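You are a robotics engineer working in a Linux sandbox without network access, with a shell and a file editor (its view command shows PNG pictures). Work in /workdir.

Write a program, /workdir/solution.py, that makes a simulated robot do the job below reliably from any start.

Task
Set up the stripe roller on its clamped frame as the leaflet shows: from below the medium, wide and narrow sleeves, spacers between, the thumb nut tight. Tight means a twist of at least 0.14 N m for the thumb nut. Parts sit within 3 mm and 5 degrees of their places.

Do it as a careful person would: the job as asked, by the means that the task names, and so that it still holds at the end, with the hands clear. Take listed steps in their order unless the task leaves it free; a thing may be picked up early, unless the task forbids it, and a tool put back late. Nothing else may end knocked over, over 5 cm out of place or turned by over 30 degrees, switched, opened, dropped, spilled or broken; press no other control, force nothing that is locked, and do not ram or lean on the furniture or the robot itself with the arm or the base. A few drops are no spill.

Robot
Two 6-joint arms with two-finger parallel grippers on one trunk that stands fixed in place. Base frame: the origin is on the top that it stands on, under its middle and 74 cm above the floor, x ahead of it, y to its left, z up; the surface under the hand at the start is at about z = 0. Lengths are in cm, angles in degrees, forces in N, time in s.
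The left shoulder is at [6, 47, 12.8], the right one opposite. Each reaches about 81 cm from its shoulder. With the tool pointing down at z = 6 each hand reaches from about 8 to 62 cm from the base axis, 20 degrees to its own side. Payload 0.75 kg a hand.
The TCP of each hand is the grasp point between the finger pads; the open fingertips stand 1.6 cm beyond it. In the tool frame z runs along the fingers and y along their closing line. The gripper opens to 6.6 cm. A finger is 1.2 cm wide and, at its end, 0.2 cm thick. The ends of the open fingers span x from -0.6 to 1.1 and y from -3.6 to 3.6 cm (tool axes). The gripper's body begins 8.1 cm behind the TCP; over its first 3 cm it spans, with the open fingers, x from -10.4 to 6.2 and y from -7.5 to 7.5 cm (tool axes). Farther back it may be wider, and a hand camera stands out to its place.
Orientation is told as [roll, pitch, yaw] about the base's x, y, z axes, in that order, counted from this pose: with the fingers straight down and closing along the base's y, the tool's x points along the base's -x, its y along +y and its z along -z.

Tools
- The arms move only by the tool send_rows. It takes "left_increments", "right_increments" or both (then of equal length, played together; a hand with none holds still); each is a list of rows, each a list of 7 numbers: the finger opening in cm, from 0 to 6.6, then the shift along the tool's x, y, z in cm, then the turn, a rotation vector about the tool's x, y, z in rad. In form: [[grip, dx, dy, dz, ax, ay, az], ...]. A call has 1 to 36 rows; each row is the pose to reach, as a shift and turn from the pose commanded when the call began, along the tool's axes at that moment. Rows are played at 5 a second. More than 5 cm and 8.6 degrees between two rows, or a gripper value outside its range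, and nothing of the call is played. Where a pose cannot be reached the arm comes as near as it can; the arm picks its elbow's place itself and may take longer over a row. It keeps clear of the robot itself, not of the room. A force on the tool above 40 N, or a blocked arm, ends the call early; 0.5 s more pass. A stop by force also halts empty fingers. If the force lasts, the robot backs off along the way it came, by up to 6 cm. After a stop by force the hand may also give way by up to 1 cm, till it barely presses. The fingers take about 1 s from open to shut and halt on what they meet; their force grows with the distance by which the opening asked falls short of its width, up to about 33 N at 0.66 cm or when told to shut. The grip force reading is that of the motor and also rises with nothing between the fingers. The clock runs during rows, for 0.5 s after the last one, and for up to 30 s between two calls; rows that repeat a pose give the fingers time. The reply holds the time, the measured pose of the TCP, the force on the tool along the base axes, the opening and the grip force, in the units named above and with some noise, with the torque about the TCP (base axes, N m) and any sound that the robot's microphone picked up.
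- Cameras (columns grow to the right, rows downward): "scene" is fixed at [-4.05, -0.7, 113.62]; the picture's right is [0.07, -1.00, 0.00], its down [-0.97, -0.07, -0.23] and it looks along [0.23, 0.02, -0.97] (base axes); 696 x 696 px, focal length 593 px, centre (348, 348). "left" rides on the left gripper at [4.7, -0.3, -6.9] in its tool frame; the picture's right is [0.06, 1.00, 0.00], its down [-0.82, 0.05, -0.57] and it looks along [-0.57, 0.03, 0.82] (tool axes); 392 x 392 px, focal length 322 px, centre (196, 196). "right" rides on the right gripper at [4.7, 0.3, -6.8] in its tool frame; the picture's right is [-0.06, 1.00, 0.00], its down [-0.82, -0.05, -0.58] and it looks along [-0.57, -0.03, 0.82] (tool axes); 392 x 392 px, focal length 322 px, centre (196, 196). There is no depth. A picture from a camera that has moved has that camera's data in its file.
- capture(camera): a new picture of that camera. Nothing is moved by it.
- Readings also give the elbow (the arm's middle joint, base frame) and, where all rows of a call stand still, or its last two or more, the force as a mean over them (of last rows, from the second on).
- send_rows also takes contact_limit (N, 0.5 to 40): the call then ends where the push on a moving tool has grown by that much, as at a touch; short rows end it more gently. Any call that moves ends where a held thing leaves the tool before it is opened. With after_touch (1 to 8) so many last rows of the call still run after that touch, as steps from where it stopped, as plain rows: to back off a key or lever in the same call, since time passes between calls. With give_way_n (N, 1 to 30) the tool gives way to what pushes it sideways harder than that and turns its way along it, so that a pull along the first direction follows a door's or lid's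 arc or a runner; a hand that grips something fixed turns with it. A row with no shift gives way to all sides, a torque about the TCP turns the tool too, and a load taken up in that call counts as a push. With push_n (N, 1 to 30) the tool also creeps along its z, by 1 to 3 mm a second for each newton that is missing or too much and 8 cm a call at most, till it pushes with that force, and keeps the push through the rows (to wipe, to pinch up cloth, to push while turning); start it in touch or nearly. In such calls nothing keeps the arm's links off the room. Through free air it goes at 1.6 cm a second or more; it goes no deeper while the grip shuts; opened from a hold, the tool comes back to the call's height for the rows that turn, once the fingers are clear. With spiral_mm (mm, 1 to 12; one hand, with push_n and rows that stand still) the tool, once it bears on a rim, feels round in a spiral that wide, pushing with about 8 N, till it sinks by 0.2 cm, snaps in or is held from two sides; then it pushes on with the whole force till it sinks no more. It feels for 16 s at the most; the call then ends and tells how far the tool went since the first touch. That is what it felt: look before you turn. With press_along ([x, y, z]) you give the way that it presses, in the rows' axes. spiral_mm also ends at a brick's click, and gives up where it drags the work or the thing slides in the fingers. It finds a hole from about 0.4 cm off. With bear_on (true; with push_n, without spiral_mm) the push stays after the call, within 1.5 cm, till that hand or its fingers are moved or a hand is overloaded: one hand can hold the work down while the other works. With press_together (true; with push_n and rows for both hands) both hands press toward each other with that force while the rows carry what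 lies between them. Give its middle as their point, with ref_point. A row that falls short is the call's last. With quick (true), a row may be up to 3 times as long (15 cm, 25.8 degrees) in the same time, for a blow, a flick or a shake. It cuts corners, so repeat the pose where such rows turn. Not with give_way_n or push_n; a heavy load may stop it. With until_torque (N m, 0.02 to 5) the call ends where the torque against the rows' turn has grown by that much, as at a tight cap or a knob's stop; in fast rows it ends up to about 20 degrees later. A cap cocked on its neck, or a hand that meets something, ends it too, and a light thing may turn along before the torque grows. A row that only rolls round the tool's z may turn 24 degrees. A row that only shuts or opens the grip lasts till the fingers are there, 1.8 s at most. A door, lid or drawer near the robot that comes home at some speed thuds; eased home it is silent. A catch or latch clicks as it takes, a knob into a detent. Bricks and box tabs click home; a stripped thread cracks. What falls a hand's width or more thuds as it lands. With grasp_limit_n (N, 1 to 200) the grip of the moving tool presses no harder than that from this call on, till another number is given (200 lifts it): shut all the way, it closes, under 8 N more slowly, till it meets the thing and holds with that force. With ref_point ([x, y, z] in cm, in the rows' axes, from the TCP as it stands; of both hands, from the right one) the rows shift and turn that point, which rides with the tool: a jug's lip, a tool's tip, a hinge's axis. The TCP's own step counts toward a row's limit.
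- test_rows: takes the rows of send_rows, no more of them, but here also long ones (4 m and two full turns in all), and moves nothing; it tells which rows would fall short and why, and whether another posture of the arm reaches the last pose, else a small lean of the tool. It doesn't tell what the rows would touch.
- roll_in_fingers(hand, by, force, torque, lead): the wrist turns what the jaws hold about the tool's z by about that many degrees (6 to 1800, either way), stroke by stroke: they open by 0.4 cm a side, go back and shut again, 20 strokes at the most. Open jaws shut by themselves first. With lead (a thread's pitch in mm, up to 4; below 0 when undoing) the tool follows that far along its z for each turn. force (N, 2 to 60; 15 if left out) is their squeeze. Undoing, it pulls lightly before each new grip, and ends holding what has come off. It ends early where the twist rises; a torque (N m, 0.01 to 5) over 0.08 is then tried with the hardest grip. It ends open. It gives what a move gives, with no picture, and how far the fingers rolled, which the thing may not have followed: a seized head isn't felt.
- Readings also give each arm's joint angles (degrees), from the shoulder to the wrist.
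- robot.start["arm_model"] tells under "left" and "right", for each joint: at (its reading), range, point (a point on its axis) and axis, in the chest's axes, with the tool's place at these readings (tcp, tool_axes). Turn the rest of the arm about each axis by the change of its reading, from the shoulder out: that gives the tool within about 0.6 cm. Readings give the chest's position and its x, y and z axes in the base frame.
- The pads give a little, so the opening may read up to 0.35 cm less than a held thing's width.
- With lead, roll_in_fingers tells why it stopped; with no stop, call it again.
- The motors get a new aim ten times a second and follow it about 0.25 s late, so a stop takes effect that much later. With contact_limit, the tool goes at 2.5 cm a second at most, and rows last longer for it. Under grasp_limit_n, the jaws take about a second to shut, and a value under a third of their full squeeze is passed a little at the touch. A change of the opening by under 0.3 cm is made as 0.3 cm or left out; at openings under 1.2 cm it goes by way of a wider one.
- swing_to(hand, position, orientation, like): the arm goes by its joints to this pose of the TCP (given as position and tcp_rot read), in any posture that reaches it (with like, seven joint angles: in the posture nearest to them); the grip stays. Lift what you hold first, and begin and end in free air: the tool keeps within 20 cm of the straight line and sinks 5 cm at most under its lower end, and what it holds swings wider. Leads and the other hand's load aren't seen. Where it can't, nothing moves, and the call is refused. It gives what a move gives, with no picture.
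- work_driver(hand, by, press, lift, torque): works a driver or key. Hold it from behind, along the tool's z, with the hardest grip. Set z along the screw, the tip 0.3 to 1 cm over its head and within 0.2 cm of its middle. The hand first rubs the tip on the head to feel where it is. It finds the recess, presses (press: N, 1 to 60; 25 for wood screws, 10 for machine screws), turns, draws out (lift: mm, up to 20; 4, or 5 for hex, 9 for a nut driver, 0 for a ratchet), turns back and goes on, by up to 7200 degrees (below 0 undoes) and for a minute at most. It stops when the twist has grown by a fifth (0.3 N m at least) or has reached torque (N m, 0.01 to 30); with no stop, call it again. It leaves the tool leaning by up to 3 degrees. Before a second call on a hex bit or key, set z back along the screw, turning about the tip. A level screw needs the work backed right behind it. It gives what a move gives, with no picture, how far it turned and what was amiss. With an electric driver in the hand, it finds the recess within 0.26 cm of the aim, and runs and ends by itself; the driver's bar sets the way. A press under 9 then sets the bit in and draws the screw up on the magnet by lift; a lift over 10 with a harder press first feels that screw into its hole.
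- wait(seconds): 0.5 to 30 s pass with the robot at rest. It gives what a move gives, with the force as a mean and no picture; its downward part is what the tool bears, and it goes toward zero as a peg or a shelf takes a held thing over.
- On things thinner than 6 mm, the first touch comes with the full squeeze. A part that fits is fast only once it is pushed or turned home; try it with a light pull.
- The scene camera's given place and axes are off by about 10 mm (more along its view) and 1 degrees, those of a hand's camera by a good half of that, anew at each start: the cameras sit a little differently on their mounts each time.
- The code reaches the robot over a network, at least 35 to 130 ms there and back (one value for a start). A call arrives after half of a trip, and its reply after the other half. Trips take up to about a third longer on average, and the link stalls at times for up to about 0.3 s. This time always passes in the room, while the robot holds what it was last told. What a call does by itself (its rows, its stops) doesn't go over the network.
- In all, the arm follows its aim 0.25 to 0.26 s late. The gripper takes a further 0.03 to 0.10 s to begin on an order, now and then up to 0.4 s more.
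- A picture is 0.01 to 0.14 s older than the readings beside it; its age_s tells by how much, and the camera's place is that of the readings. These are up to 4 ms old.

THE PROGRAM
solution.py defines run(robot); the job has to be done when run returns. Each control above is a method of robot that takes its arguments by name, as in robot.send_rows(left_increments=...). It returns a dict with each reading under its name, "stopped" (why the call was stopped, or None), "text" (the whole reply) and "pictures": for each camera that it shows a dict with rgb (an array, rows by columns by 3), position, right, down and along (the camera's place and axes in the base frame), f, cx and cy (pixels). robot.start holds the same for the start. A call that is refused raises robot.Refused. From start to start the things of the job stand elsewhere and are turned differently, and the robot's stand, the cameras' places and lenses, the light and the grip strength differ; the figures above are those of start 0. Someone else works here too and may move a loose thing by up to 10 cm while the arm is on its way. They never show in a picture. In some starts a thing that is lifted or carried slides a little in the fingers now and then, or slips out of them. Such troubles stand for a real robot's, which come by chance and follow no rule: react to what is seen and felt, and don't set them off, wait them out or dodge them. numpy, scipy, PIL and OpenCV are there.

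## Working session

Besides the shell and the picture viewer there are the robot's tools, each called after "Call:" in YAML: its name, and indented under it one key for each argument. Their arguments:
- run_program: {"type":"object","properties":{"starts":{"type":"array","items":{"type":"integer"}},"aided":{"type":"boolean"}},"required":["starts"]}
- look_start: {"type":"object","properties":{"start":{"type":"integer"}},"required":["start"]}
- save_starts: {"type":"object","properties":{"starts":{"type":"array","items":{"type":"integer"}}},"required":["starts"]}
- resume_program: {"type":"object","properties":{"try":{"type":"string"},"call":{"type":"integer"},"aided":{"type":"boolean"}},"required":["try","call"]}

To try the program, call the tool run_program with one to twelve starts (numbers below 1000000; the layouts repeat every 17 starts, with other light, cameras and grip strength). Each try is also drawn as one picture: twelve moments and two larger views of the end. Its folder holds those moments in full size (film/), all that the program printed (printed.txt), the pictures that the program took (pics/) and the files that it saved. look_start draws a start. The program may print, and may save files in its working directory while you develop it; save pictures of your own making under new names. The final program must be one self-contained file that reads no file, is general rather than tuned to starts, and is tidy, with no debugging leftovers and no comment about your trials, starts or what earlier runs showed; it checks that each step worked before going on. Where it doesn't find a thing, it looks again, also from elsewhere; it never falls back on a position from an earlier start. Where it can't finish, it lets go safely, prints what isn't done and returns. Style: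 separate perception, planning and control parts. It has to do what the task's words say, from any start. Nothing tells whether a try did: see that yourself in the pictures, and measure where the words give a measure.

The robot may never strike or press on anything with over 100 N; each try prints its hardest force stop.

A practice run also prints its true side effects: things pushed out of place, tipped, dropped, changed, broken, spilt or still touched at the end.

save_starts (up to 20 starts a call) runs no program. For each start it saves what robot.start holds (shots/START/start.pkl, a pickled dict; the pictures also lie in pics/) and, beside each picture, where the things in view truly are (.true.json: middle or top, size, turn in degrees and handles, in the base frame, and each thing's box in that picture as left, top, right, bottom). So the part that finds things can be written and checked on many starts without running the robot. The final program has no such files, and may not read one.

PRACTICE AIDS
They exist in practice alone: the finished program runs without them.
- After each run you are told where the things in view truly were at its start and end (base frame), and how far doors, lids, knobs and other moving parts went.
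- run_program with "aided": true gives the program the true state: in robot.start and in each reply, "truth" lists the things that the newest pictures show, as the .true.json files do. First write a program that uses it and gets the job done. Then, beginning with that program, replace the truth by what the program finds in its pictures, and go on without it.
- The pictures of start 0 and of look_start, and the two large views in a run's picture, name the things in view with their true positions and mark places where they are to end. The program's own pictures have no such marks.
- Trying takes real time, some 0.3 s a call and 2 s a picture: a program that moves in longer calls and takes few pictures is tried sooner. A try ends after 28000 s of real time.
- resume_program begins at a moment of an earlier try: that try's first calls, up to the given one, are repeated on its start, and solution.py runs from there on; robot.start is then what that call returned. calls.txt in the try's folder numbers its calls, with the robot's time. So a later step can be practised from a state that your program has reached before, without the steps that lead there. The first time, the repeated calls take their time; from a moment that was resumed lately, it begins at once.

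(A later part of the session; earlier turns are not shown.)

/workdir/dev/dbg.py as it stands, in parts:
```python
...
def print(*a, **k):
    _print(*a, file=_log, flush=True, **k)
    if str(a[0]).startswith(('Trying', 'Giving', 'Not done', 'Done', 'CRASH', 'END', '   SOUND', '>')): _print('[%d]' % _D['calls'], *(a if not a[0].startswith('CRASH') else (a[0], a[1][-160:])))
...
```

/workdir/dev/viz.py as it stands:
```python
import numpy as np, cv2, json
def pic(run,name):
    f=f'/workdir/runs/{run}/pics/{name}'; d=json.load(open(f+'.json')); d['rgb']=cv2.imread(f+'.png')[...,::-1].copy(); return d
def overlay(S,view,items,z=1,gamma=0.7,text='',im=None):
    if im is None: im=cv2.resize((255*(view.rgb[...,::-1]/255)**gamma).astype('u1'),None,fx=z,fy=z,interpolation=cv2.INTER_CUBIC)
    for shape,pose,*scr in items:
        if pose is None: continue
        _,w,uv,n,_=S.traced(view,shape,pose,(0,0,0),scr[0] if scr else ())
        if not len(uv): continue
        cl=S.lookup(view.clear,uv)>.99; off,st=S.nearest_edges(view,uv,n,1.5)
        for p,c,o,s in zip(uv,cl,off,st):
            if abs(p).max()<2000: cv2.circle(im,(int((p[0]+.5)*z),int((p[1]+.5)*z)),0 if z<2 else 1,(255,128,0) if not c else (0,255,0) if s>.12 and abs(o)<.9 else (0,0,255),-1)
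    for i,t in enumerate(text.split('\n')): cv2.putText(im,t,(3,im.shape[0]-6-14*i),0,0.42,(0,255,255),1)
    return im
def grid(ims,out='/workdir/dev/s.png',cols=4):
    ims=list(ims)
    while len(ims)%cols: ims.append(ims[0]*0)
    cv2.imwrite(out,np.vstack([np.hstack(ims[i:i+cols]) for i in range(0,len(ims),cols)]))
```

```bash
cd /workdir/dev; cat src/30_vision.py; cat src/20_things.py
```

```text
# ======================================================================== perception: pictures

# hue, hue tolerance (degrees) and least saturation after white balance
HUES = {"yellow": (57, 17, 0.4), "orange": (25, 9, 0.62), "blue": (220, 20, 0.3),
        "green": (133, 30, 0.25), "red": (2, 9, 0.45), "wood": (33, 8, 0.33)}


def ramp(x, low, high):
    return np.clip((x - low) / (high - low), 0, 1)


def lookup(image, uv):
    """Bilinear samples of an image at points of any leading shape; zero outside it."""
    flat = uv.reshape(len(uv), -1, 2).astype(np.float32)
    return cv2.remap(image, flat, None, cv2.INTER_LINEAR).reshape(uv.shape[:-1] + image.shape[2:])


def edge_directions(channels):
    """Edge direction as a doubled angle, of length near 1 on a clear edge."""
    gx = cv2.Sobel(channels, cv2.CV_32F, 1, 0) / 8
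    gy = cv2.Sobel(channels, cv2.CV_32F, 0, 1) / 8
    xx, xy, yy = (gx * gx).sum(2), (gx * gy).sum(2), (gy * gy).sum(2)
    return np.dstack([xx - yy, 2 * xy]) / (xx + yy + 0.04)[..., None]


def camera_pose(picture):
    left, _, right = np.linalg.svd(np.column_stack([picture[k] for k in ("right", "down", "along")]))
    return Pose(picture["position"], left @ right)


class View:
    """A picture, its camera's pose, and the pixels that something in front makes useless."""

    def __init__(self, picture, pose=None):
        self.rgb = np.asarray(picture["rgb"], np.float32)
        self.pose = pose or camera_pose(picture)
        self.f = picture["f"]
        self.centre = np.array([picture["cx"], picture["cy"]]) - 0.5
        self.clear = np.zeros(self.rgb.shape[:2], np.float32)
        self.clear[3:-3, 3:-3] = 1
        self._colours = {}

    def project(self, points):
        q = self.pose.local(points)
        return self.f * q[..., :2] / np.maximum(q[..., 2:], 0.5) + self.centre

    def on_level(self, uv, height):
        """Where the rays through pixels meet a level plane."""
        uv = np.asarray(uv, float)
        rays = np.concatenate([(uv - self.centre) / self.f, np.ones_like(uv[..., :1])], -1) @ self.pose.R.T
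        return self.pose.p + rays * (height - self.pose.p[2]) / np.minimum(rays[..., 2:], -1e-3)

    def without(self, hulls, margin=2):
        """The same view with the outlines of some convex bodies (corner lists) masked."""
        other = object.__new__(View)
        other.__dict__.update(self.__dict__, clear=self.clear.copy())
        for corners in hulls:
            corners = corners[self.pose.local(corners)[:, 2] > 0.5]
            if len(corners) > 2:
                outline = cv2.convexHull(np.round(self.project(corners)).astype(np.int32))
                cv2.fillConvexPoly(other.clear, outline, 0)
                cv2.polylines(other.clear, [outline], True, 0, 2 * margin + 1)
        return other

    @cached_property
    def channels(self):
        """Brightness and two colour differences, on a scale with even noise."""
        r, g, b = np.moveaxis(np.sqrt(self.rgb + 8), 2, 0)
        return cv2.GaussianBlur(np.dstack([(r + g + b) / 3, 0.8 * (r - g), 0.8 * b - 0.4 * (r + g)]),
                                (0, 0), 0.7)

    @cached_property
    def edges(self):
        return edge_directions(self.channels)

    @cached_property
    def hsv(self):
        """Hue, saturation and value, with the commonest dull colour as grey of value 1."""
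        smooth = cv2.GaussianBlur(self.rgb, (0, 0), 0.9) + 2
        value = smooth.max(2)
        dull = (smooth.min(2) > 0.68 * value) & (value > 50) & (value < 235)
        if dull.sum() < 100:
            dull[:] = True
        cast = np.median(smooth[dull] / smooth[dull].mean(1, keepdims=True), 0)
        return cv2.cvtColor((smooth / cast / np.median(value[dull])).astype(np.float32), cv2.COLOR_RGB2HSV)

    def colour(self, name):
        """How well each pixel suits a colour, from 0 to 1."""
        if name not in self._colours:
            hue, saturation, value = np.moveaxis(self.hsv, 2, 0)
            dull = 1 - ramp(saturation, 0.25, 0.4)
            if name in HUES:
                middle, tolerance, least = HUES[name]
                off = np.abs((hue - middle + 180) % 360 - 180)
                suits = (1 - ramp(off, tolerance - 3, tolerance + 3)) * ramp(saturation, least - 0.1, least + 0.05)
                if name == "yellow":    # glare bleaches it
                    red_green = self.rgb[..., :2].min(2)
                    suits = np.maximum(suits, ramp(red_green, 215, 232) * ramp(red_green - self.rgb[..., 2], -15, 45))
            elif name == "black":
                suits = (1 - ramp(value, 0.55, 1.0)) * (1 - ramp(saturation, 0.4, 0.55))
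            elif name == "white":
                suits = dull * ramp(value, 0.45, 1.3)
            elif name == "print":
                busy = cv2.GaussianBlur(np.linalg.norm(self.edges, axis=2), (0, 0), 5)
                straight = np.linalg.norm(cv2.GaussianBlur(self.edges, (0, 0), 5), axis=2)
                suits = ramp(busy - straight, 0.08, 0.25) * cv2.GaussianBlur(dull * ramp(value, 0.9, 1.3), (0, 0), 3)
            else:
                suits = dull * ramp(value, 0.15, 0.4)
            self._colours[name] = suits.astype(np.float32)
        return self._colours[name]


# ======================================================================== perception: shapes

class Shape:
    """Turned bodies on one axis, boxes, and loose straight edges, in their own frame."""

    def __init__(self, bodies=(), boxes=(), lines=(), patches=()):
        self.bodies = bodies      # (section, colour or None)
        self.boxes = boxes        # only hide things
        self.lines = lines        # (start, end)
        self.patches = patches    # (points, colour)

    def hides(self, eye, points):
        """Which points the shape hides from the eye."""
        ray = points - eye
        ray = np.where(np.abs(ray) < 1e-9, 1e-9, ray)
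        reach = 1 - 0.06 / np.linalg.norm(ray, axis=1)
        hidden = np.zeros(len(points), bool)
        for low, high in self.boxes:
            t = (np.array([low, high])[:, None] - eye) / ray
            enter, leave = t.min(0).max(1), t.max(0).min(1)
            hidden |= (enter < np.minimum(leave, reach - 0.01)) & (leave > 0)
        if not self.bodies:
            return hidden
        faces = np.vstack([np.hstack([s, np.roll(s, -1, 0)]) for s, _ in self.bodies])
        flat = np.abs(faces[:, 1] - faces[:, 3]) < 1e-6
        a, b, c, rise = (ray[:, :2] ** 2).sum(1), ray[:, :2] @ eye[:2], eye[:2] @ eye[:2], ray[:, 2]
        r0, h0, r1, _ = faces[flat].T[..., None]
        t = (h0 - eye[2]) / rise
        r = np.sqrt(np.maximum(a * t * t + 2 * b * t + c, 0))
        hidden |= ((t > 0) & (t < reach) & ((r - r0) * (r - r1) < 0)).any(0)
        r0, h0, r1, h1 = faces[~flat].T[..., None]
        slope = (r1 - r0) / (h1 - h0)
        at_eye = r0 + slope * (eye[2] - h0)
        a, b, c = a - (slope * rise) ** 2 + 1e-9, b - at_eye * slope * rise, c - at_eye ** 2
        root = np.sqrt(np.maximum(b * b - a * c, 0))
        for t in ((-b - root) / a, (-b + root) / a):
            h = eye[2] + t * rise
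            hidden |= ((root > 0) & (t > 0) & (t < reach) & ((h - h0) * (h - h1) < 0)).any(0)
        return hidden

    def outline(self, eye, f):
        """Visible edge points about 3 px apart: rows of place, direction and weight."""
        rows = []

        def add_line(start, end):
            seen = f * angle_between(start - eye, end - eye)
            count = int(np.clip(seen / 3, 1, 80))
            share = (np.arange(count)[:, None] + 0.5) / count
            rows.append(np.hstack([start + share * (end - start), np.tile([*unit(end - start), 1], (count, 1))]))

        for start, end in self.lines:
            add_line(np.array(start, float), np.array(end, float))
        facing, away = np.arctan2(eye[1], eye[0]), np.hypot(eye[0], eye[1])
        for section, _ in self.bodies:
            step = np.roll(section, -1, 0) - section
            normal = unit(np.column_stack([step[:, 1], -step[:, 0]]))
            for i, (r, h) in enumerate(section):
                if r <= 0:
                    continue
                count = int(np.clip(2 * r * f / np.hypot(away, eye[2] - h), 12, 120))
                angle = np.arange(count) * 2 * np.pi / count
                to_eye = np.column_stack([away * np.cos(angle) - r, np.full(count, eye[2] - h)])
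                before, after = to_eye @ normal[i - 1] > 0, to_eye @ normal[i] > 0
                at_wall = min(abs(normal[i - 1, 1]), abs(normal[i, 1])) < 0.1
                weight = np.where(before != after, 1.0, 0.4 * (before & at_wall))
                cos, sin, zero = np.cos(angle + facing), np.sin(angle + facing), np.zeros(count)
                rows.append(np.column_stack([r * cos, r * sin, zero + h, -sin, cos, zero, weight])[weight > 0])
                if normal[i, 0] > 0.99 and away > r:
                    for side in (-1, 1):
                        out = heading(facing + side * np.arccos(r / away))
                        add_line(r * out + h * UP, (r + step[i, 0]) * out + (h + step[i, 1]) * UP)
        rows = np.vstack(rows)
        return rows[~self.hides(eye, rows[:, :3])]

    def surface(self, eye):
        """Visible points on the faces, by colour."""
        found = list(self.patches)
        around = np.array([heading(a) for a in np.arange(16) * np.pi / 8])
        for section, colour in self.bodies:
            spots = [a + (b - a) * (k + 0.5) / n for a, b in zip(section, np.roll(section, -1, 0))
                     for n in [int(np.linalg.norm(b - a) / 1.5 + 0.85)] for k in range(n)]
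            if colour:
                found.append((np.vstack([r * around + h * UP for r, h in spots if r > 0]), colour))
        return [(points[~self.hides(eye, points)], colour) for points, colour in found]


def loop(corners):
    return list(zip(corners, np.roll(corners, -1, 0)))


def top_of(box):
    return box_corners(*box)[[1, 3, 7, 5]]


def spread(corners, count=5):
    """Points inside a parallelogram."""
    shares = (np.arange(count) + 0.5) / count
    return np.array([corners[0] + u * (corners[1] - corners[0]) + v * (corners[3] - corners[0])
                     for u, v in product(shares, shares)])


def part_shape(part):
    return Shape([(part.section, part.colour)])


def roller_shape(fitted):
    """The frame with the parts that are on its rod."""
    bodies = [(ROD_SECTION, None), (WASHER_SECTION, None)]
    bodies += [(part.section + [0, part.seat], part.colour) for part in fitted]
    handle = np.array([[0, y, HANDLE[1][2] + 0.02] for y in (-10.5, -11.5, -12.5, -13.5, -19.0, -20.0)])
    return Shape(bodies, (POST, HANDLE), loop(top_of(BOARD)) + loop(top_of(POST)),
                 [(spread(top_of(BOARD)), "wood"), (spread(top_of(POST), 3), "wood"), (handle, "red")])


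def stack_shape(fitted):
    """The parts on the rod without it: until the upper cap is on they may lean a little."""
    return Shape([(part.section + [0, part.seat], part.colour) for part in fitted])


def leaflet_page():
    (back, high), half = LEAFLET_RIDGE, LEAFLET_HALF_WIDTH
    return np.array([[0, -half, 0], [0, half, 0], [back, half, high], [back, -half, high]], float)


def fingers_shape(width):
    """The edges of both fingers that their own camera sees."""
    lines = []
    for side in (-1, 1):
        tip, near, far = (finger_slice(side, width, back) for back in (0, 2.3, 5.5))
        lines += [(tip[0], tip[1]), (tip[1], far[1]), (tip[3], near[3]), (tip[0], near[0])]
    return Shape(lines=lines)


def finger_hulls(tool, width):
    return [tool.place(np.vstack([finger_slice(side, width, back) for back in (0, 2, 4.5, 6, 7.5)]))
            for side in (-1, 1)]


# ======================================================================== perception: fitting

@dataclass
class Guess:
    """Where a shape may be: spreads of shift and turn along its own axes, about a pivot."""
    pose: Pose
    shift: tuple
    tilt: float
    spin: float = 0.0
    pivot: tuple = (0, 0, 0)

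    @property
    def spreads(self):
        return np.maximum([*np.broadcast_to(self.shift, 3), self.tilt, self.tilt, self.spin], 1e-5)

    def moved(self, x):
        rotation, pivot = turn(x[3:]), np.array(self.pivot, float)
        return self.pose @ Pose(x[:3] + pivot - rotation @ pivot, rotation)


@dataclass
class Fit:
    pose: Pose
    covariance: np.ndarray   # of the pivot's shift and of the turn, in base axes
    pivot: np.ndarray
    support: float           # share of the visible outline that lies on an edge
    colour: float            # how well the faces have their colour
    seen: float              # share of the outline that is in view
    length: float            # of that outline, in steps of about 3 px
    score: float

    def covariance_at(self, point):
        """Covariance of the shift at another point of the shape, and of the turn."""
        carry = np.eye(6)
        carry[:3, 3:] = np.cross(point - self.pivot, np.eye(3))
        return carry @ self.covariance @ carry.T


def traced(view, shape, pose, pivot, screens):
    """The outline in the picture: own points, weights, pixels, normals, and how a move shifts them."""
    rows = shape.outline(pose.local(view.pose.p), view.f)
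    points = pose.place(rows[:, :3])
    keep = view.pose.local(points)[:, 2] > 1
    for other, where in screens:
        keep &= ~other.hides(where.local(view.pose.p), where.local(points))
    rows, points = rows[keep], points[keep]
    uv = view.project(points)
    along = unit(view.project(points + 0.01 * rows[:, 3:6] @ pose.R.T) - uv)
    normal = np.column_stack([-along[:, 1], along[:, 0]])
    depth = view.pose.local(points)[:, 2:]
    pull = np.hstack([normal * view.f, -((uv - view.centre) * normal).sum(1, keepdims=True)]) / depth
    pull = pull @ view.pose.R.T @ pose.R
    return rows[:, :3], rows[:, 6], uv, normal, np.hstack([pull, np.cross(rows[:, :3] - pivot, pull)])


def nearest_edges(view, uv, normal, span):
    """Offset along each normal to the most fitting edge, and that edge's strength."""
    offsets = np.arange(-span - 1, span + 1.25, 0.5)
    across = np.column_stack([normal[:, 1], -normal[:, 0]])
    centres = uv[:, None] + offsets[:, None] * normal[:, None]
    limit = np.array(view.clear.shape[::-1]) - 1
    values = sum(lookup(view.channels, np.clip(centres + k * across[:, None], 0, limit)) for k in (-1, 0, 1)) / 3
    slope = np.linalg.norm(values[:, 2:] - values[:, :-2], axis=2)
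    before, here, after, offsets = slope[:, :-2], slope[:, 1:-1], slope[:, 2:], offsets[2:-2]
    peaks = here * (here >= before) * (here > after)
    best = np.arange(len(uv)), (np.sqrt(peaks) * np.exp(-0.5 * (offsets / span) ** 2)).argmax(1)
    bend = np.minimum(before[best] - 2 * here[best] + after[best], -1e-6)
    return offsets[best[1]] + 0.5 * np.clip(0.5 * (before[best] - after[best]) / bend, -1, 1), peaks[best]


def candidates(view, shape, guess, screens, count, budget):
    """Best moves from a grid over the guess's spread, and the grid's step in pixels."""
    points, weight, uv, normal, jacobian = traced(view, shape, guess.pose, guess.pivot, screens)
    near = np.flatnonzero((np.abs(uv - view.centre) < view.centre + 30).all(1))
    if len(near) < 8:
        return [], 0
    near = near[np.linspace(0, len(near) - 1, min(len(near), 150)).astype(int)]
    points, weight, normal = points[near], weight[near], normal[near]
    scaled = jacobian[near] * guess.spreads
    power, modes = np.linalg.eigh(scaled.T @ scaled / len(near))
    sizes, step = np.sqrt(np.maximum(power, 1e-9)), 1.5
    while np.prod(2 * np.floor(2.6 * sizes / step) + 1) > budget:
        step *= 1.1
    axes = [np.arange(-n, n + 1) * step / size for size in sizes for n in [int(2.6 * size / step)]]
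    grid = np.stack(np.meshgrid(*axes), -1).reshape(-1, 6)
    grid = grid[(grid ** 2).sum(1) < 9]
    moves = grid @ modes.T * guess.spreads
    edges = cv2.GaussianBlur(view.edges * view.clear[..., None], (0, 0), 0.6 * step)
    wanted = np.column_stack([normal[:, 0] ** 2 - normal[:, 1] ** 2, 2 * normal[:, 0] * normal[:, 1]])
    wanted *= weight[:, None] / weight.sum() * max(1.0, 0.5 * step)
    faces = [face for face in shape.surface(guess.pose.local(view.pose.p)) if len(face[0])]
    to_camera, pivot = view.pose.inverse() @ guess.pose, np.array(guess.pivot, float)
    scores = -0.004 * (grid ** 2).sum(1)
    for start in range(0, len(grid), 4000):
        chunk = slice(start, start + 4000)
        spins = (to_camera.R @ turn(moves[chunk, 3:])).astype(np.float32)
        origins = to_camera.place(moves[chunk, :3] + pivot).astype(np.float32)

        def pixels(own):
            q = (own - pivot).astype(np.float32) @ spins.transpose(0, 2, 1) + origins[:, None]
            return q[..., :2] / np.maximum(q[..., 2:], 0.5) * np.float32(view.f) + view.centre.astype(np.float32)

        scores[chunk] += lookup(edges, pixels(points)).reshape(len(spins), -1) @ wanted.ravel()
        for own, colour in faces:
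            suits = lookup(view.colour(colour) * view.clear, pixels(own[::len(own) // 30 + 1]))
            scores[chunk] += 0.4 * suits.mean(1) / len(faces)
    best = []
    for _ in range(count):
        k = scores.argmax()
        if np.isfinite(scores[k]):
            best.append(moves[k])
            scores[np.linalg.norm((grid - grid[k]) * sizes, axis=1) < 1.8 * step] = -np.inf
    return best, step


def refine(view, shape, guess, x, span, screens):
    """Pull the outline onto the picture's edges, starting from move x."""
    prior = np.diag(guess.spreads ** -2.0)
    spans = [s for s in (12, 9, 7, 5, 4, 3, 2.5) if s <= span] + [2, 2, 1.5, 1.5]
    for span in spans:
        pose = guess.moved(x)
        _, weight, uv, normal, jacobian = traced(view, shape, pose, guess.pivot, screens)
        clear = lookup(view.clear, uv) > 0.99 if len(uv) else np.zeros(0, bool)
        if clear.sum() < 8:
            return None
        seen = weight[clear].sum() / weight.sum()
        weight, jacobian = weight[clear], jacobian[clear]
        offset, strength = nearest_edges(view, uv[clear], normal[clear], span)
        sure = ramp(strength, 0.06, 0.25)
        trust = weight * sure * min(1.0, 60 / weight.sum()) / 0.35 ** 2
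        change = np.zeros(6)
        for _ in range(5):
            miss = offset - jacobian @ change
            robust = trust / (1 + (miss / (0.28 * span)) ** 2)
            information = jacobian.T @ (jacobian * robust[:, None]) + prior
            change += np.linalg.solve(information, jacobian.T @ (robust * miss) - prior @ (x + change))
        x = x + change
    pose = guess.moved(x)
    support = float(weight @ (sure * np.exp(-(miss / 1.0) ** 2)) / weight.sum())
    suits = []
    for own, colour in shape.surface(pose.local(view.pose.p)):
        uv = view.project(pose.place(own))
        if len(uv):
            suits += list(lookup(view.colour(colour), uv)[lookup(view.clear, uv) > 0.99])
    colour = float(np.mean(suits)) if suits else 0.5
    to_base = np.kron(np.eye(2), pose.R)
    score = (support + 0.4 * colour) * min(1.0, seen / 0.5) ** 0.25 - 0.004 * x @ prior @ x
    return Fit(pose, to_base @ np.linalg.inv(information) @ to_base.T, pose.place(guess.pivot),
               support, colour, seen, weight.sum(), score)


def best_fit(fits):
    return max(filter(None, fits), key=lambda fit: fit.score, default=None)


def best_seen(fits):
    """Among fits from several views."""
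    return max(filter(None, fits), key=lambda fit: fit.support * fit.seen, default=None)


def fit_shape(view, shape, guess, screens=(), count=4, budget=40000):
    """The best fit of a shape near a guess, or None. Screens are (shape, pose) in front of it."""
    moves, step = candidates(view, shape, guess, screens, count, budget)
    starts = [(x, 1.5 * step + 1) for x in moves] + [(np.zeros(6), 4)]
    return best_fit(refine(view, shape, guess, x, span, screens) for x, span in starts)


def fit_with_care(view, shape, guess, screens=()):
    """The same, but a weak fit is bettered by a finer search and by searches round what that finds."""
    best = fit_shape(view, shape, guess, screens)
    for count in range(4):
        if not best or best.support > 0.75:
            break
        fit = fit_shape(view, shape, guess, screens, count=12, budget=150000)
        if fit and fit.score > best.score + 0.02:
            best = fit
        elif count or np.max(guess.shift) < 0.8:
            break
        guess = replace(guess, pose=best.pose, shift=np.minimum(guess.shift, 0.8))
    return best

# ======================================================================== the things

def chamfered(*corners):
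    """Section of a turned body from (radius, height, chamfer) corners, anticlockwise."""
    points = np.array(corners, float)
    section = []
    for i, (r, h, cut) in enumerate(points):
        here = np.array([r, h])
        ends = (points[i - 1, :2], points[(i + 1) % len(points), :2])
        section += [here + cut * unit(end - here) for end in ends] if cut else [here]
    return np.array(section)


def ring(bore, radius, height, inner_cut, outer_cut):
    return chamfered((bore, 0, inner_cut), (radius, 0, outer_cut),
                     (radius, height, outer_cut), (bore, height, inner_cut))


@dataclass(frozen=True, eq=False)
class Part:
    """A turned part. Its origin is the middle of the face that is lowest on the roller."""
    name: str
    colour: str
    section: np.ndarray
    seat: float            # height of its origin on the finished roller
    entry: float           # height at which it meets what it has to fit
    grip_width: float
    grip_height: float     # height of the fingertips' middle over its origin

    @property
    def radius(self):
        return self.section[:, 0].max()

    @property
    def height(self):
        return self.section[:, 1].max()

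    @property
    def waist(self):
        """The height at which it is widest."""
        return self.section[self.section[:, 0] > self.radius - 0.05, 1].mean()

    @property
    def twin(self):
        """What it is when it stands on its head: itself, if it is the same either way up."""
        return TWINS.get(self, self)

    def middle(self, pose):
        return pose.place(self.height / 2 * UP)

    def overturned(self, pose):
        """The pose of its twin in the same place."""
        return pose @ Pose(self.height * UP, about_y(np.pi))

    @property
    def opening(self):
        return min(OPEN, self.grip_width + 2.2)

    @property
    def release(self):
        return min(OPEN, self.grip_width + 1.2)


WASHER_TOP, ROD_TIP, ROD_RADIUS = 4.27, 18.9, 0.3
FLANGE, BOSS, TUBE_LENGTH = 0.9, 1.2, 12.0
TUBE_FOOT = WASHER_TOP + FLANGE
TUBE_TOP = TUBE_FOOT + TUBE_LENGTH

CAP_SECTION = chamfered((0.34, 0, 0.13), (2.45, 0, 0.1), (2.45, FLANGE, 0.1), (1.15, FLANGE, 0),
                        (1.15, FLANGE + BOSS, 0.2), (0.34, FLANGE + BOSS, 0.13))
UPPER_CAP_SECTION = (CAP_SECTION * [1, -1] + [0, FLANGE + BOSS])[::-1]


def sleeve(name, height, seat):
    return Part(name, "yellow", ring(1.55, 2.75, height, 0.14, 0.17), seat, TUBE_TOP, 5.5,
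                max(0.7, height / 2 - 0.6))


def spacer(name, colour, height, seat):
    return Part(name, colour, ring(1.55, 2.05, height, 0.14, 0.08), seat, TUBE_TOP, 4.1,
                max(0.7, height / 2 - 0.4))


GREY_CAP = Part("grey end cap", "grey", CAP_SECTION, WASHER_TOP, ROD_TIP, 2.3, 1.55)
TUBE = Part("core tube", "white", ring(1.18, 1.5, TUBE_LENGTH, 0.11, 0.08),
            TUBE_FOOT, TUBE_FOOT + BOSS, 3.0, 8.6)
MEDIUM = sleeve("medium sleeve", 2.5, TUBE_FOOT)
BLUE = spacer("blue spacer", "blue", 2.4, MEDIUM.seat + MEDIUM.height)
WIDE = sleeve("wide sleeve", 4.2, BLUE.seat + BLUE.height)
GREEN = spacer("green spacer", "green", 1.4, WIDE.seat + WIDE.height)
NARROW = sleeve("narrow sleeve", 1.4, GREEN.seat + GREEN.height)
ORANGE_CAP = Part("orange end cap", "orange", UPPER_CAP_SECTION, TUBE_TOP - BOSS, ROD_TIP, 4.9, 1.5)
NUT = Part("thumb nut", "black", chamfered((0, 0, 0), (1.365, 0, 0), (1.325, 1.3, 0), (0, 1.3, 0)),
           TUBE_TOP + FLANGE, ROD_TIP, 2.7, 0.5)
LEAFLET_ORDER = (GREY_CAP, TUBE, MEDIUM, BLUE, WIDE, GREEN, NARROW, ORANGE_CAP, NUT)
NUT_ON_ITS_DOME = chamfered((0, 0, 0), (0.4, 0, 0), (1.325, 0.3, 0), (1.365, 1.6, 0), (0, 1.6, 0))
TWINS = {part: replace(part, name="upturned " + part.name, section=section, grip_width=width, grip_height=height)
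         for part, section, width, height in ((GREY_CAP, ORANGE_CAP.section, 4.9, 1.5),
                                              (ORANGE_CAP, GREY_CAP.section, 2.3, 1.55),
                                              (NUT, NUT_ON_ITS_DOME, 2.7, 0.9))}
TWINS |= {twin: part for part, twin in TWINS.items()}
SEATED = 0.6    # a part that misses its seat stands higher than that

# The frame: origin on the table under the rod, handle along -y. Boxes are (low, high).
ROD_SECTION = chamfered((0, WASHER_TOP, 0), (ROD_RADIUS, WASHER_TOP, 0),
                        (ROD_RADIUS, ROD_TIP, 0.07), (0, ROD_TIP, 0))
WASHER_SECTION = ring(0, 0.9, 0.15, 0, 0) + [0, WASHER_TOP - 0.15]
BOARD = ((-4.5, -22.0, 0.0), (4.5, 4.0, 1.6))
POST = ((-3.0, -18.0, 1.6), (3.0, -14.5, 13.3))
HANDLE = ((-1.4, -21.4, 9.75), (1.4, -8.8, 12.55))
WIRES = (((-0.3, -5.3, 2.0), (0.3, -4.7, 11.45)), ((-0.3, -9.0, 10.85), (0.3, -4.7, 11.45)),
         ((-0.3, -5.0, 2.0), (0.3, 0.3, 2.9)))
ROUND_THE_ROD = ((-0.8, -0.8, WASHER_TOP), (0.8, 0.8, ROD_TIP))

# The leaflet is a tent: origin at the middle of its front foot, x towards its back.
LEAFLET_HALF_WIDTH, LEAFLET_DEPTH, LEAFLET_RIDGE = 21.0, 19.3, (14.5, 26.5)

# The robot: cylinders are (radius, low, high). The arms keep within ROOM in x and y.
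TRUNK_FOOT, LINK_RADIUS = (5.2, 0, 7), 4.0
MAST, HEAD = np.array([[0.0, 0.0, 7.0], [-16.0, 0.0, 62.0]]), ((-17, -5.5, 65), (-8, 5.5, 73))
ARM_FOOT = ((10.8, 0, 2), (6.5, 2, 8), (5.5, 8, 17))
FOOT_KEEP_OUT = ((10.8, 0, 13), (9.5, 13, 18))
ROOM = np.array([[-30.0, -62.5], [63.0, 75.0]])

# The hand, in tool axes.
OPEN = 6.6
FINGERTIP = np.array([0.34, 0.0, 1.6])
HAND_BOXES = (((-2.5, -7.5, -11.3), (3.5, 7.5, -8.1)),        # rail
              ((3.5, -1.2, -11.3), (6.2, 1.2, -7.5)),         # camera
              ((-10.4, -2.3, -14.5), (-3.0, 2.3, -10.0)),     # block on the far side
              ((-2.8, -2.8, -23.0), (2.8, 2.8, -11.3)))       # wrist


def finger_slice(side, width, back):
    """Near-inner, far-inner, far-outer and near-outer corner of a finger, `back` behind its tip."""
    near, far = 0.84 + 0.19 * back, -0.16 - 0.367 * back
    inner = width / 2 + 0.1 * back
    outer = width / 2 + 0.134 + min(0.47 * back, 2.0 + 0.04 * back)
    return np.array([[x, side * y, FINGERTIP[2] - back]
                     for x, y in ((near, inner), (far, inner), (far, outer), (near, outer))])
```

```bash
cd /workdir/dev; python3 fm.py 042.121:436,438 042.126:203; cat fm.py; cat dbg.py
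```

```text
import sys,glob,cv2,numpy as np,os
ims=[]
for a in sys.argv[1:]:
    r,ns=a.split(':'); have={int(os.path.basename(f).split('_')[0]):f for f in glob.glob('/workdir/runs/%s_start%s/fit/*.jpg'%tuple(r.split('.')))}
    for n in ns.split(','): ims.append(cv2.imread(have[min(have,key=lambda h:abs(h-int(n)))]))
cols=min(4,len(ims))
while len(ims)%cols: ims.append(ims[0]*0)
cv2.imwrite('/workdir/dev/s.png',np.vstack([np.hstack(ims[i:i+cols]) for i in range(0,len(ims),cols)]))


# ---------------------------------------------------------------- development hooks
import sys as _sys, time as _time, pickle as _pickle, os as _os, traceback as _tb
_sys.path.insert(0, '/workdir/dev')
import viz as _viz
_log = open('log.txt', 'w'); _print = print; _brief = []
def print(*a, **k):
    _print(*a, file=_log, flush=True, **k)
    if str(a[0]).startswith(('Trying', 'Giving', 'Not done', 'Done', 'CRASH', 'END', '   SOUND', '>')): _print('[%d]' % _D['calls'], *(a if not a[0].startswith('CRASH') else (a[0], a[1][-160:])))
np.set_printoptions(precision=2, suppress=True, linewidth=200)
class _S: traced = staticmethod(traced); lookup = staticmethod(lookup); nearest_edges = staticmethod(nearest_edges)
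_D = dict(n=0, pic=0, truth=None, moves=[], ims={}, t0=_time.time(), fits=[], calls=0, raw={})
_os.makedirs('fit', exist_ok=True)
def _wrap(owner, name):
    def deco(f):
        old = owner[name] if isinstance(owner, dict) else getattr(owner, name)
        new = lambda *a, **k: f(old, *a, **k)
        owner.__setitem__(name, new) if isinstance(owner, dict) else setattr(owner, name, new)
    return deco
@_wrap(Link, 'picture')
def _(old, self, camera):
    rep = self.robot.capture(camera=camera); _D['calls'] += 1; _D['pic'] = _D['calls']; _D['cam'] = camera; _D['truth'] = rep.get('truth')
    q = rep['pictures'][camera]; _D['raw']['%03d_%s' % (_D['pic'], camera)] = dict(q, rgb=cv2.imencode('.png', np.asarray(q['rgb']))[1])
    return q
@_wrap(Link, 'call')
def _(old, self, name, **k):
    r = old(self, name, **k); _D['calls'] += 1; _D['truth'] = r.get('truth')
    if r.get('sound') or 'sound' in r['text'] or 'heard' in r['text']: print('   SOUND[%d]' % _D['calls'], [l for l in r['text'].split('\n') if 'sound' in l or 'heard' in l])
    if r['stopped'] or name != 'send_rows' or 'push_n' in k or 'short' in r['text']: print('   [%d] %s stopped=%s | %s' % (_D['calls'], name, r['stopped'], [l[:200] for l in r['text'].split('\n') if 'short' in l]))
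    return r
@_wrap(globals(), 'fit_shape')
def _(old, view, shape, guess, screens=(), **k):
    t = _time.time(); f = old(view, shape, guess, screens, **k)
    if view.rgb.shape[0] > 500 or k.get('budget', 99999) < 10001: return f
    who = _sys._getframe(2).f_code.co_name; key = '%03d_%s' % (_D['pic'], _D.get('cam'))
    txt = '%s %s' % (who, 'None' if not f else 's%.2f c%.2f v%.2f' % (f.support, f.colour, f.seen))
    print('     fit', key, txt, '' if not f else 'd %s tilt %s' % (f.pivot - guess.pose.place(guess.pivot), f.pose.axis[:2] / DEG), '%.1fs' % (_time.time() - t))
    n = _D['ims'].get(key, (None, 0)); im = _viz.overlay(_S, view, [(shape, f.pose if f else guess.pose, screens)], text='\n' * n[1] + key + ' ' + txt, im=n[0])
    _D['ims'] = {key: (im, n[1] + 1)}; cv2.imwrite('fit/%s.jpg' % key, im)
    _D['fits'].append(dict(key=key, f=view.f, who=who, cam=(view.pose.p, view.pose.R), clear=np.packbits(view.clear > .5), shape=shape.__dict__, screens=[(s.__dict__, p.p, p.R) for s, p in screens],
                           guess=(guess.pose.p, guess.pose.R, guess.shift, guess.tilt, guess.spin, guess.pivot), fit=f and (f.pose.p, f.pose.R, f.support, f.colour)))
    return f
@_wrap(Arm, 'follow')
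def _(old, self, way, *a, **k):
    L = self.linkage; rec = dict(side=self.side, n=len(way), prev=L.angles(way[-2]) - self.offsets if len(way) > 1 else L.angles(self.read), q0=L.angles(self.read), a0=L.angles(self.aim), t0=self.sag, goal=L.angles(way[-1]) - self.offsets, load=bool(self.load))
    r = old(self, way, *a, **k); rec.update(q1=L.angles(self.read), a1=L.angles(self.aim), t1=self.sag, stopped=r, call=_D['calls']); _D['moves'].append(rec)
    print('     mv[%d] %s n%d %s err %s %s lead %s F %s w %.2f' % (_D['calls'], self.side[0], len(way), _sys._getframe(3).f_code.co_name, self.miss(way[-1]), np.round(turn_vector(self.tool.R @ way[-1].R.T) / DEG, 1), self.aim.p - self.read.p, self.reading('force'), self.width))
    return r
@_wrap(Arm, 'settle')
def _(old, self, goal, *a, **k):
    c = _D['calls']; r = old(self, goal, *a, **k); print('     st[%d] %s calls %d miss %s askew %.1f bend %.0f' % (_D['calls'], self.side[0], _D['calls'] - c, self.miss(goal), np.linalg.norm(turn_vector(goal.R @ self.tool.R.T)) / DEG, self.linkage.angles(self.read)[2] / DEG)); return r
@_wrap(Arm, 'learn')
def _(old, self, fit, height, *a):
    r = old(self, fit, height, *a); print('     learn', self.side, self.offsets / DEG, 'left tilt', r.axis[:2] / DEG, 'pos', r.p); return r
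@_wrap(Arm, 'find_mount')
def _(old, self):
    m = self.mount; r = old(self); print('   mount', self.side, r, self.mount.p - m.p, turn_vector(self.mount.R @ m.R.T) / DEG); return r
@_wrap(Arm, 'set_grip')
def _(old, self, opening, **k):
    old(self, opening, **k); print('   grip[%d]' % _D['calls'], self.side, opening, '->', self.width, self.reading('finger_force'))
@_wrap(Arm, 'spin')
def _(old, self, to, *a, **k):
    r = old(self, to, *a, **k); print('   spin[%d] %.0f twist %.2f w %.2f' % (_D['calls'], self.spin_angle / DEG, self.twist, self.width), self.reading('force'), _truth('nut', 'yaw')); return r
for _n in ('find_stray', 'find_on_rod'):
    @_wrap(globals(), _n)
    def _(old, view, part, *a):
        t = _time.time(); f = old(view, part, *a); key = '%03d_%s' % (_D['pic'], _D.get('cam'))
        txt = '%s %s' % (old.__name__, 'None' if not f else 's%.2f c%.2f v%.2f' % (f.support, f.colour, f.seen))
        print('     fit', key, txt, '' if not f else (f.pose.p, f.pose.axis), '%.1fs' % (_time.time() - t), _truth(part.name))
        _D.setdefault('strays', []).append(dict(key=key, who=old.__name__, part=part.name, cam=(view.pose.p, view.pose.R), clear=np.packbits(view.clear > .5), truth=_D['truth'], frame=(lambda F: (F.p, F.R))(a[1] if old.__name__ == "find_on_rod" else a[0]), near=a[1] if old.__name__ == "find_stray" else None))
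        cv2.imwrite('fit/%s.jpg' % key, _viz.overlay(_S, view, [(part_shape(part), f.pose, ())] if f else [], text=key + ' ' + txt))
        return f
for _n in ('plan_part', 'plan_relay', 'plan_tipping'):
    @_wrap(globals(), _n)
    def _(old, *a, **k):
        r = old(*a, **k); print('PLAN', a[2].name, old.__name__, r and (r.side, round(r.tilt / DEG), round(r.pick_azimuth / DEG), round(r.put_azimuth / DEG), r.place, r.tipping)); return r
@_wrap(globals(), 'seen_overturned')
def _(old, view, part, fit, margin):
    r = old(view, part, fit, margin); pose = fit.pose; w = part.waist * UP
    if NUT in (part, part.twin):
        eye = pose.local(view.pose.p); level = part.height * (eye[2] > 0)
        print('   WAYUP[%d]' % _D['calls'], part.name, 'axis', pose.axis, 'level', level, 'facing %.2f dark %.2f' % (abs(unit(eye - level * UP)[2]), darkest_spot(view, pose, level)), bool(r), _truth(part.name)); return r
    a, b = [fit_shape(view, part_shape(part), Guess(q, 0.25, 2 * DEG, pivot=w), budget=4000) for q in (pose, pose @ Pose(2 * w, about_y(np.pi)))]
    if a and b: print('   WAYUP[%d]' % _D['calls'], part.name, 'axis z %.2f' % pose.axis[2], 's %.2f %.2f gain %.2f margin %.2f' % (a.support, b.support, (b.length * (b.support - .26 * max(a.support, b.support)) - a.length * (a.support - .26 * max(a.support, b.support))) / min(a.length, b.length), margin), bool(r), _truth(part.name))
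    return r
@_wrap(Job, 'sight_on_rod')
def _(old, self, arm, part):
    r = old(self, arm, part); print('SEAT', part.name, r and r.p - self.room.frame.p - part.seat * UP, _truth(part.name)); return r
@_wrap(globals(), 'fused')
def _(old, offsets):
    r = old(offsets); sc = np.array([1, 1, 1, 1 / DEG, 1 / DEG])
    print('   OFFSET', r[0][:5] * sc, '%.2f' % r[1], '<-', *[o[:5] * sc for o, _ in offsets])
    return r
def _truth(name, what='tilt'):
    T = _D['truth'] or []; T = T['things'] if isinstance(T, dict) else T
    return [(t['centre'], t.get(what)) for t in T if all(w in t['name'] for w in name.split() if w != 'upturned')]
@_wrap(Job, 'measure')
def _(old, self, arm, height, *a):
    r = old(self, arm, height, *a); print('   measured at', round(height, 2), 'truth', _truth(arm.load[0].name), 'grip', arm.load[1].place(arm.load[0].grip_height * UP), arm.load[1].axis / DEG); return r
for _n in [n for n in ('survey', 'pick', 'put_on', 'get_ready', 'put_down', 'screw_on', 'clear_hand', 'search_rod', 'search_table', 'go_on_screwing') if hasattr(Job, n)]:
    def _mk(n):
        @_wrap(Job, n)
        def _(old, self, *a, **k):
            print('== %s call %d sim %.0f real %.0f' % (n, _D['calls'], self.link.readings['time_s'], _time.time() - _D['t0']))
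            r = old(self, *a, **k)
            if n.startswith('search'): (r or n == 'search_table') and print('>' + n, a[0].name, r and (r.p.round(1), np.round(r.axis, 2)), 'truth', _truth(a[0].name))
            if n == 'survey': print('   room', self.room.frame and self.room.frame.p, {p.name.split()[0]: q.p[:2].round(1).tolist() for p, q in self.room.loose.items()})
            return r
    _mk(_n)
class _P(_pickle.Pickler):
    def persistent_id(self, o):
        if isinstance(o, Part): return ('part', o.name)
        if isinstance(o, Link): return ('link', 0)
        if isinstance(o, type) and o.__name__ in globals() and globals()[o.__name__] is o and o.__module__ == Job.__module__: return ('cls', o.__name__)
def _U(f, link):
    class U(_pickle.Unpickler):
        def persistent_load(self, k): return link if k[0] == 'link' else globals()[k[1]] if k[0] == 'cls' else [p for p in [*LEAFLET_ORDER, *TWINS] if p.name == k[1]][0]
    return U(f).load()
def _save(job):
    _os.makedirs('state', exist_ok=True)
    _P(open('state/%03d.pkl' % _D['calls'], 'wb')).dump(job.__dict__)
for _n in [n for n in ('scene', 'put_on', 'screw_on') if hasattr(Job, n)]:
    @_wrap(Job, _n)
    def _(old, self, *a, **k):
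        _save(self); return old(self, *a, **k)
@_wrap(globals(), 'run')
def _(old, robot):
    if robot.start['time_s'] < 0.5: return old(robot)
    g = {}; exec(open('/workdir/dev/resume.py').read(), globals(), g)
    job = object.__new__(Job); job.__dict__.update(_U(open(g['STATE'], 'rb'), Link(robot))); _D['calls'] = int(g['STATE'][-7:-4])
    g['go'](job)
@_wrap(globals(), 'run')
def _(old, robot):
    try: old(robot)
    except Exception: print('CRASH', _tb.format_exc())
    finally:
        _pickle.dump(dict(strays=_D.get('strays'), moves=_D['moves'], fits=_D['fits'], raw=_D['raw']), open('dbg.pkl', 'wb')); print('END calls', _D['calls'], 'real %.0f' % (_time.time() - _D['t0']))
@_wrap(globals(), 'persist')
def _(old, step, *a):
    def st(*b):
        try: return step(*b)
        except Exception as e:
            if not isinstance(e, Trouble): print('CRASH caught', _tb.format_exc())
            raise
    return old(st, *a)
```

View /workdir/dev/s.png

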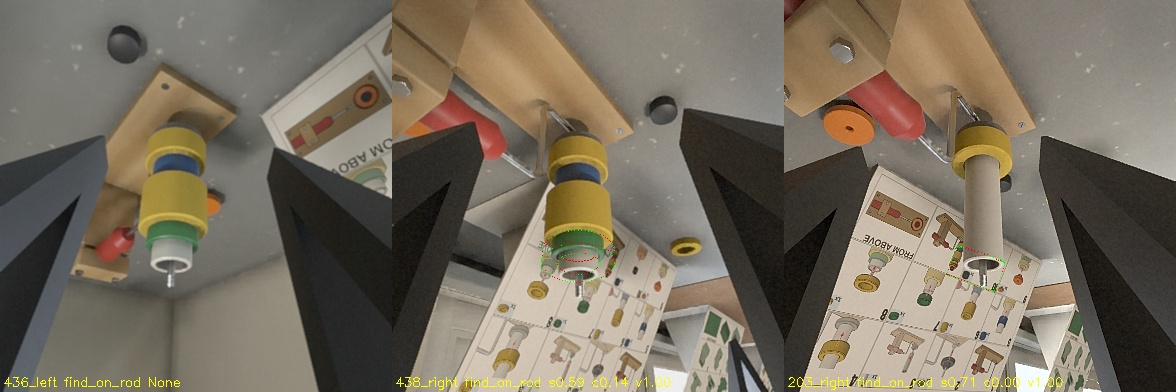

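```bash
cd /workdir/runs; grep -h -A1 "find_on_rod s" 03[0-9]_*/log.txt 04*/log.txt | grep find_on_rod | awk '{print $4,$5,$6}' | wc -l; grep -H -A1 "find_on_rod s" 03[3-9]_*/log.txt 04*/log.txt | python3 -c "
import sys,re,collections
rows=collections.defaultdict(list)
L=[l for l in sys.stdin if l.strip()!='--']
for a,b in zip(L[::2],L[1::2]):
    m=re.search(r'^(\S+)/log.txt:\s+fit (\S+) find_on_rod s([\d.]+) c([\d.]+) v([\d.]+)',a)
    n=re.search(r'SEAT (.*?) \[(.*?)\] (.*)',b)
    if not m or not n: continue
    rows[n.group(1)].append((float(m.group(3)),float(m.group(4)),float(m.group(5)),m.group(1),m.group(2),n.group(2),n.group(3)[:60]))
import numpy as np
for k,v in rows.items():
    print(k,len(v),'s',np.percentile([x[0] for x in v],[0,5,50]),'c',np.percentile([x[1] for x in v],[0,5,50]))
    for x in sorted(v)[:4]: print('    ',x)
    for x in sorted(v,key=lambda x:x[1])[:4]: print('   c',x)
"
```

```text
386
grey end cap 41 s [0.73 0.74 0.88] c [0.96 0.98 1.  ]
     (0.73, 1.0, 1.0, '042_start122', '080_left', '-0.01 -0.01  0.12', '[([30.5, -2.0, 5.3], 0)]')
     (0.74, 0.97, 1.0, '042_start122', '082_right', ' 0.01 -0.01  0.13', '[([30.5, -2.0, 5.3], 0)]')
     (0.74, 0.99, 1.0, '042_start127', '062_right', '-0.    0.    0.14', '[([30.5, -2.0, 5.3], 0)]')
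     (0.76, 0.99, 1.0, '039_start29', '117_right', ' 0.03 -0.05  0.11', '[([30.5, -2.0, 5.3], 0)]')
   c (0.77, 0.96, 1.0, '042_start126', '071_right', '-0.03  0.02  0.19', '[([35.5, -6.9, 5.3], 0)]')
   c (0.74, 0.97, 1.0, '042_start122', '082_right', ' 0.01 -0.01  0.13', '[([30.5, -2.0, 5.3], 0)]')
   c (0.83, 0.98, 0.96, '035_start32', '094_right', ' 0.03 -0.04  0.13', '[([25.5, -7.0, 5.3], 0)]')
   c (0.88, 0.98, 0.97, '035_start34', '056_right', ' 0.01 -0.01  0.09', '[([30.5, -2.0, 5.3], 0)]')
core tube 43 s [0.66  0.715 0.84 ] c [0.46  0.525 0.72 ]
     (0.66, 0.72, 1.0, '035_start36', '123_right', '-0.12  0.06  0.16', '[([35.4, -2.0, 11.1], 0)]')
     (0.66, 0.72, 1.0, '035_start38', '108_right', '-0.16 -0.15  0.15', '[([25.5, -2.0, 11.1], 0)]')
     (0.71, 0.71, 1.0, '039_start29', '166_right', '-0.24 -0.12 -0.1 ', '[([30.5, -2.1, 11.1], 0)]')
     (0.76, 0.7, 1.0, '039_start46', '121_right', '-0.27 -0.11 -0.23', '[([30.5, -2.0, 11.1], 0)]')
   c (0.84, 0.46, 1.0, '042_start126', '125_right', '-0.15 -0.23  0.37', '[([35.5, -7.0, 11.1], 0)]')
   c (0.79, 0.52, 1.0, '035_start31', '114_right', '-0.22 -0.17 -0.12', '[([30.5, -7.1, 11.1], 0)]')
   c (0.8, 0.52, 1.0, '042_start125', '120_right', '-0.15 -0.24  0.36', '[([35.6, -2.0, 11.1], 0)]')
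   c (0.83, 0.57, 1.0, '041_start108', '110_right', '-0.23 -0.17 -0.21', '[([35.5, -2.1, 11.1], 0)]')
medium sleeve 37 s [0.84 0.85 0.89] c [0.75 0.76 0.79]
     (0.84, 0.78, 1.0, '042_start123', '156_left', '0.03 0.23 0.18', '[([25.5, -2.0, 6.4], 0)]')
     (0.85, 0.78, 1.0, '035_start32', '200_left', ' 0.05 -0.07 -0.08', '[([25.5, -7.1, 6.4], 0)]')
     (0.85, 0.78, 1.0, '041_start107', '165_left', '0.06 0.22 0.16', '[([25.6, -2.0, 6.4], 0)]')
     (0.85, 0.78, 1.0, '042_start124', '189_left', '0.06 0.05 0.1 ', '[([25.6, -2.1, 6.4], 0)]')
   c (0.88, 0.75, 1.0, '042_start125', '194_right', ' 0.01  0.   -0.03', '[([35.5, -2.1, 6.4], 0)]')
   c (0.94, 0.76, 1.0, '034_start91', '183_right', ' 0.34  0.31 -0.24', '[([35.5, -2.0, 6.4], 0)]')
   c (0.89, 0.76, 1.0, '035_start31', '162_right', '-0.1  -0.07  0.08', '[([30.5, -7.1, 6.4], 0)]')
   c (0.89, 0.76, 1.0, '041_start110', '193_left', '0.09 0.27 0.18', '[([30.6, -1.9, 6.4], 0)]')
blue spacer 42 s [0.71   0.7705 0.86  ] c [0.    0.492 0.62 ]
     (0.71, 0.0, 1.0, '042_start126', '203_right', '0.71 0.92 8.09', '[([20.9, -28.6, 1.2], 0)]')
     (0.77, 0.57, 1.0, '035_start46', '224_right', ' 0.06 -0.03  0.04', '[([30.6, -2.1, 8.8], 0)]')
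     (0.77, 0.66, 1.0, '041_start110', '238_right', ' 0.1  -0.    0.01', '[([30.6, -2.0, 8.8], 0)]')
     (0.78, 0.55, 1.0, '042_start128', '220_right', '0.17 0.08 8.91', '[([36.3, -1.7, 17.5], 36)]')
   c (0.71, 0.0, 1.0, '042_start126', '203_right', '0.71 0.92 8.09', '[([20.9, -28.6, 1.2], 0)]')
   c (0.9, 0.49, 1.0, '042_start120', '253_right', '-0.04 -0.09  0.07', '[([30.4, -2.0, 8.8], 0)]')
   c (0.92, 0.49, 1.0, '042_start127', '219_right', ' 0.07 -0.04  0.07', '[([30.6, -2.0, 8.8], 0)]')
   c (0.84, 0.53, 1.0, '042_start129', '236_right', '-0.15 -0.05  0.06', '[([35.4, -7.0, 8.8], 0)]')
wide sleeve 42 s [0.65 0.76 0.83] c [0.77 0.85 0.9 ]
     (0.65, 1.0, 1.0, '042_start122', '292_left', '-0.05  0.05  6.63', '[([31.2, -2.3, 18.4], 19)]')
     (0.74, 0.87, 1.0, '042_start124', '267_right', '-0.05  0.06  6.39', '[([26.3, -2.2, 18.5], 21)]')
     (0.76, 0.93, 1.0, '041_start110', '278_right', '-0.02  0.06 -0.05', '[([30.6, -1.9, 12.1], 0)]')
     (0.76, 0.97, 1.0, '042_start124', '265_left', '-0.24  0.34  6.54', '[([26.3, -2.2, 18.5], 21)]')
   c (0.92, 0.77, 1.0, '042_start129', '286_right', '-0.1  -0.13  0.19', '[([35.5, -7.0, 12.1], 0)]')
   c (0.94, 0.79, 1.0, '042_start129', '284_left', '-0.09  0.22  0.13', '[([35.5, -7.0, 12.1], 0)]')
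   c (0.83, 0.85, 1.0, '039_start29', '296_left', '-0.01  0.06 -0.01', '[([30.5, -2.1, 12.1], 0)]')
   c (0.86, 0.85, 1.0, '041_start104', '261_right', '-0.06 -0.08  0.03', '[([35.6, -2.0, 12.1], 0)]')
green spacer 41 s [0.76 0.78 0.84] c [0.3  0.33 0.4 ]
     (0.76, 0.73, 1.0, '042_start121', '381_right', ' 0.17 -0.12  2.49', '[([36.1, -2.0, 17.1], 37)]')
     (0.77, 0.42, 1.0, '035_start30', '305_right', ' 0.12 -0.02  0.01', '[([35.6, -7.0, 14.9], 0)]')
     (0.78, 0.33, 1.0, '035_start46', '303_right', '0.02 0.01 0.04', '[([30.6, -2.0, 14.9], 0)]')
     (0.78, 0.53, 1.0, '035_start32', '336_right', ' 0.02 -0.01 -0.01', '[([25.4, -7.0, 14.9], 0)]')
   c (0.81, 0.3, 1.0, '041_start106', '323_right', ' 0.02 -0.04  0.01', '[([25.5, -2.0, 14.9], 0)]')
   c (0.85, 0.33, 1.0, '035_start31', '305_right', '-0.03 -0.01  0.02', '[([30.5, -7.0, 14.9], 0)]')
   c (0.78, 0.33, 1.0, '035_start46', '303_right', '0.02 0.01 0.04', '[([30.6, -2.0, 14.9], 0)]')
   c (0.85, 0.35, 1.0, '041_start108', '277_right', '-0.1  -0.12  0.02', '[([35.6, -2.0, 14.9], 0)]')
narrow sleeve 39 s [0.59  0.758 0.85 ] c [0.14  0.867 0.89 ]
     (0.59, 0.14, 1.0, '042_start121', '438_right', '-0.33 -0.42 -0.41', '[([37.9, 34.5, 0.7], 0)]')
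     (0.74, 0.97, 1.0, '041_start105', '338_left', '-0.18  0.29  1.21', '[([30.4, -2.3, 17.2], 26)]')
     (0.76, 0.84, 1.0, '041_start105', '374_right', '-0.07  0.01 -0.03', '[([30.5, -1.9, 16.3], 0)]')
     (0.8, 0.88, 1.0, '035_start30', '346_left', ' 0.02  0.01 -0.05', '[([35.5, -6.9, 16.3], 0)]')
   c (0.59, 0.14, 1.0, '042_start121', '438_right', '-0.33 -0.42 -0.41', '[([37.9, 34.5, 0.7], 0)]')
   c (0.76, 0.84, 1.0, '041_start105', '374_right', '-0.07  0.01 -0.03', '[([30.5, -1.9, 16.3], 0)]')
   c (0.85, 0.87, 1.0, '035_start22', '329_left', ' 0.    0.08 -0.03', '[([25.5, -1.9, 16.3], 0)]')
   c (0.84, 0.87, 1.0, '039_start29', '405_left', '-0.06  0.16  0.01', '[([30.5, -2.0, 16.3], 0)]')
orange end cap 42 s [0.57   0.6325 0.78  ] c [0.09   0.1005 0.145 ]
     (0.57, 0.12, 1.0, '041_start110', '402_right', '-0.02  0.01 -0.06', '[([30.5, -2.0, 17.0], 0)]')
     (0.58, 0.31, 1.0, '035_start46', '475_right', '-0.09  0.05 -0.03', '[([30.5, -2.0, 18.2], 180)]')
     (0.63, 0.27, 1.0, '041_start102', '351_right', '-0.01  0.01  0.83', '[([30.6, -2.0, 17.0], 0)]')
     (0.68, 0.7, 1.0, '035_start34', '448_right', ' 0.   -0.01  1.73', '[([31.1, -1.0, 19.3], 144)]')
   c (0.74, 0.09, 1.0, '035_start31', '390_right', ' 0.   -0.    0.01', '[([30.5, -7.0, 17.0], 0)]')
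   c (0.75, 0.1, 1.0, '035_start57', '403_right', '-0.02  0.02 -0.02', '[([35.5, -2.0, 17.0], 0)]')
   c (0.72, 0.1, 1.0, '039_start46', '419_right', '-0.04  0.03  0.05', '[([30.5, -2.0, 17.0], 0)]')
   c (0.75, 0.11, 1.0, '034_start91', '397_right', '-0.05  0.03 -0.03', '[([35.5, -2.0, 17.0], 0)]')
thumb nut 59 s [0.65 0.68 0.77] c [0.62  0.729 0.99 ]
     (0.65, 1.0, 1.0, '042_start123', '635_left', '0.03 0.03 0.14', '[([25.5, -2.0, 18.9], 0)]')
     (0.66, 0.91, 1.0, '042_start122', '649_left', '-0.01 -0.    0.09', '[([30.5, -2.0, 18.9], 0)]')
     (0.68, 1.0, 1.0, '035_start31', '516_left', '0.01 0.01 0.11', '[([30.5, -7.0, 18.9], 0)]')
     (0.68, 1.0, 1.0, '042_start126', '549_left', '-0.03 -0.02  0.35', '[([35.5, -7.0, 19.1], 0)]')
   c (0.84, 0.62, 1.0, '042_start129', '535_right', ' 0.   -0.    0.75', '[([35.5, -7.0, 19.4], 0)]')
   c (0.88, 0.67, 1.0, '042_start122', '555_right', ' 0.03 -0.02  0.69', '[([30.5, -2.0, 19.4], 0)]')
   c (0.76, 0.72, 1.0, '042_start127', '538_right', '-0.02  0.02  0.58', '[([30.5, -2.0, 19.3], 0)]')
   c (0.81, 0.73, 1.0, '042_start120', '537_right', ' 0.06 -0.03  0.62', '[([30.5, -2.0, 19.3], 0)]')
```

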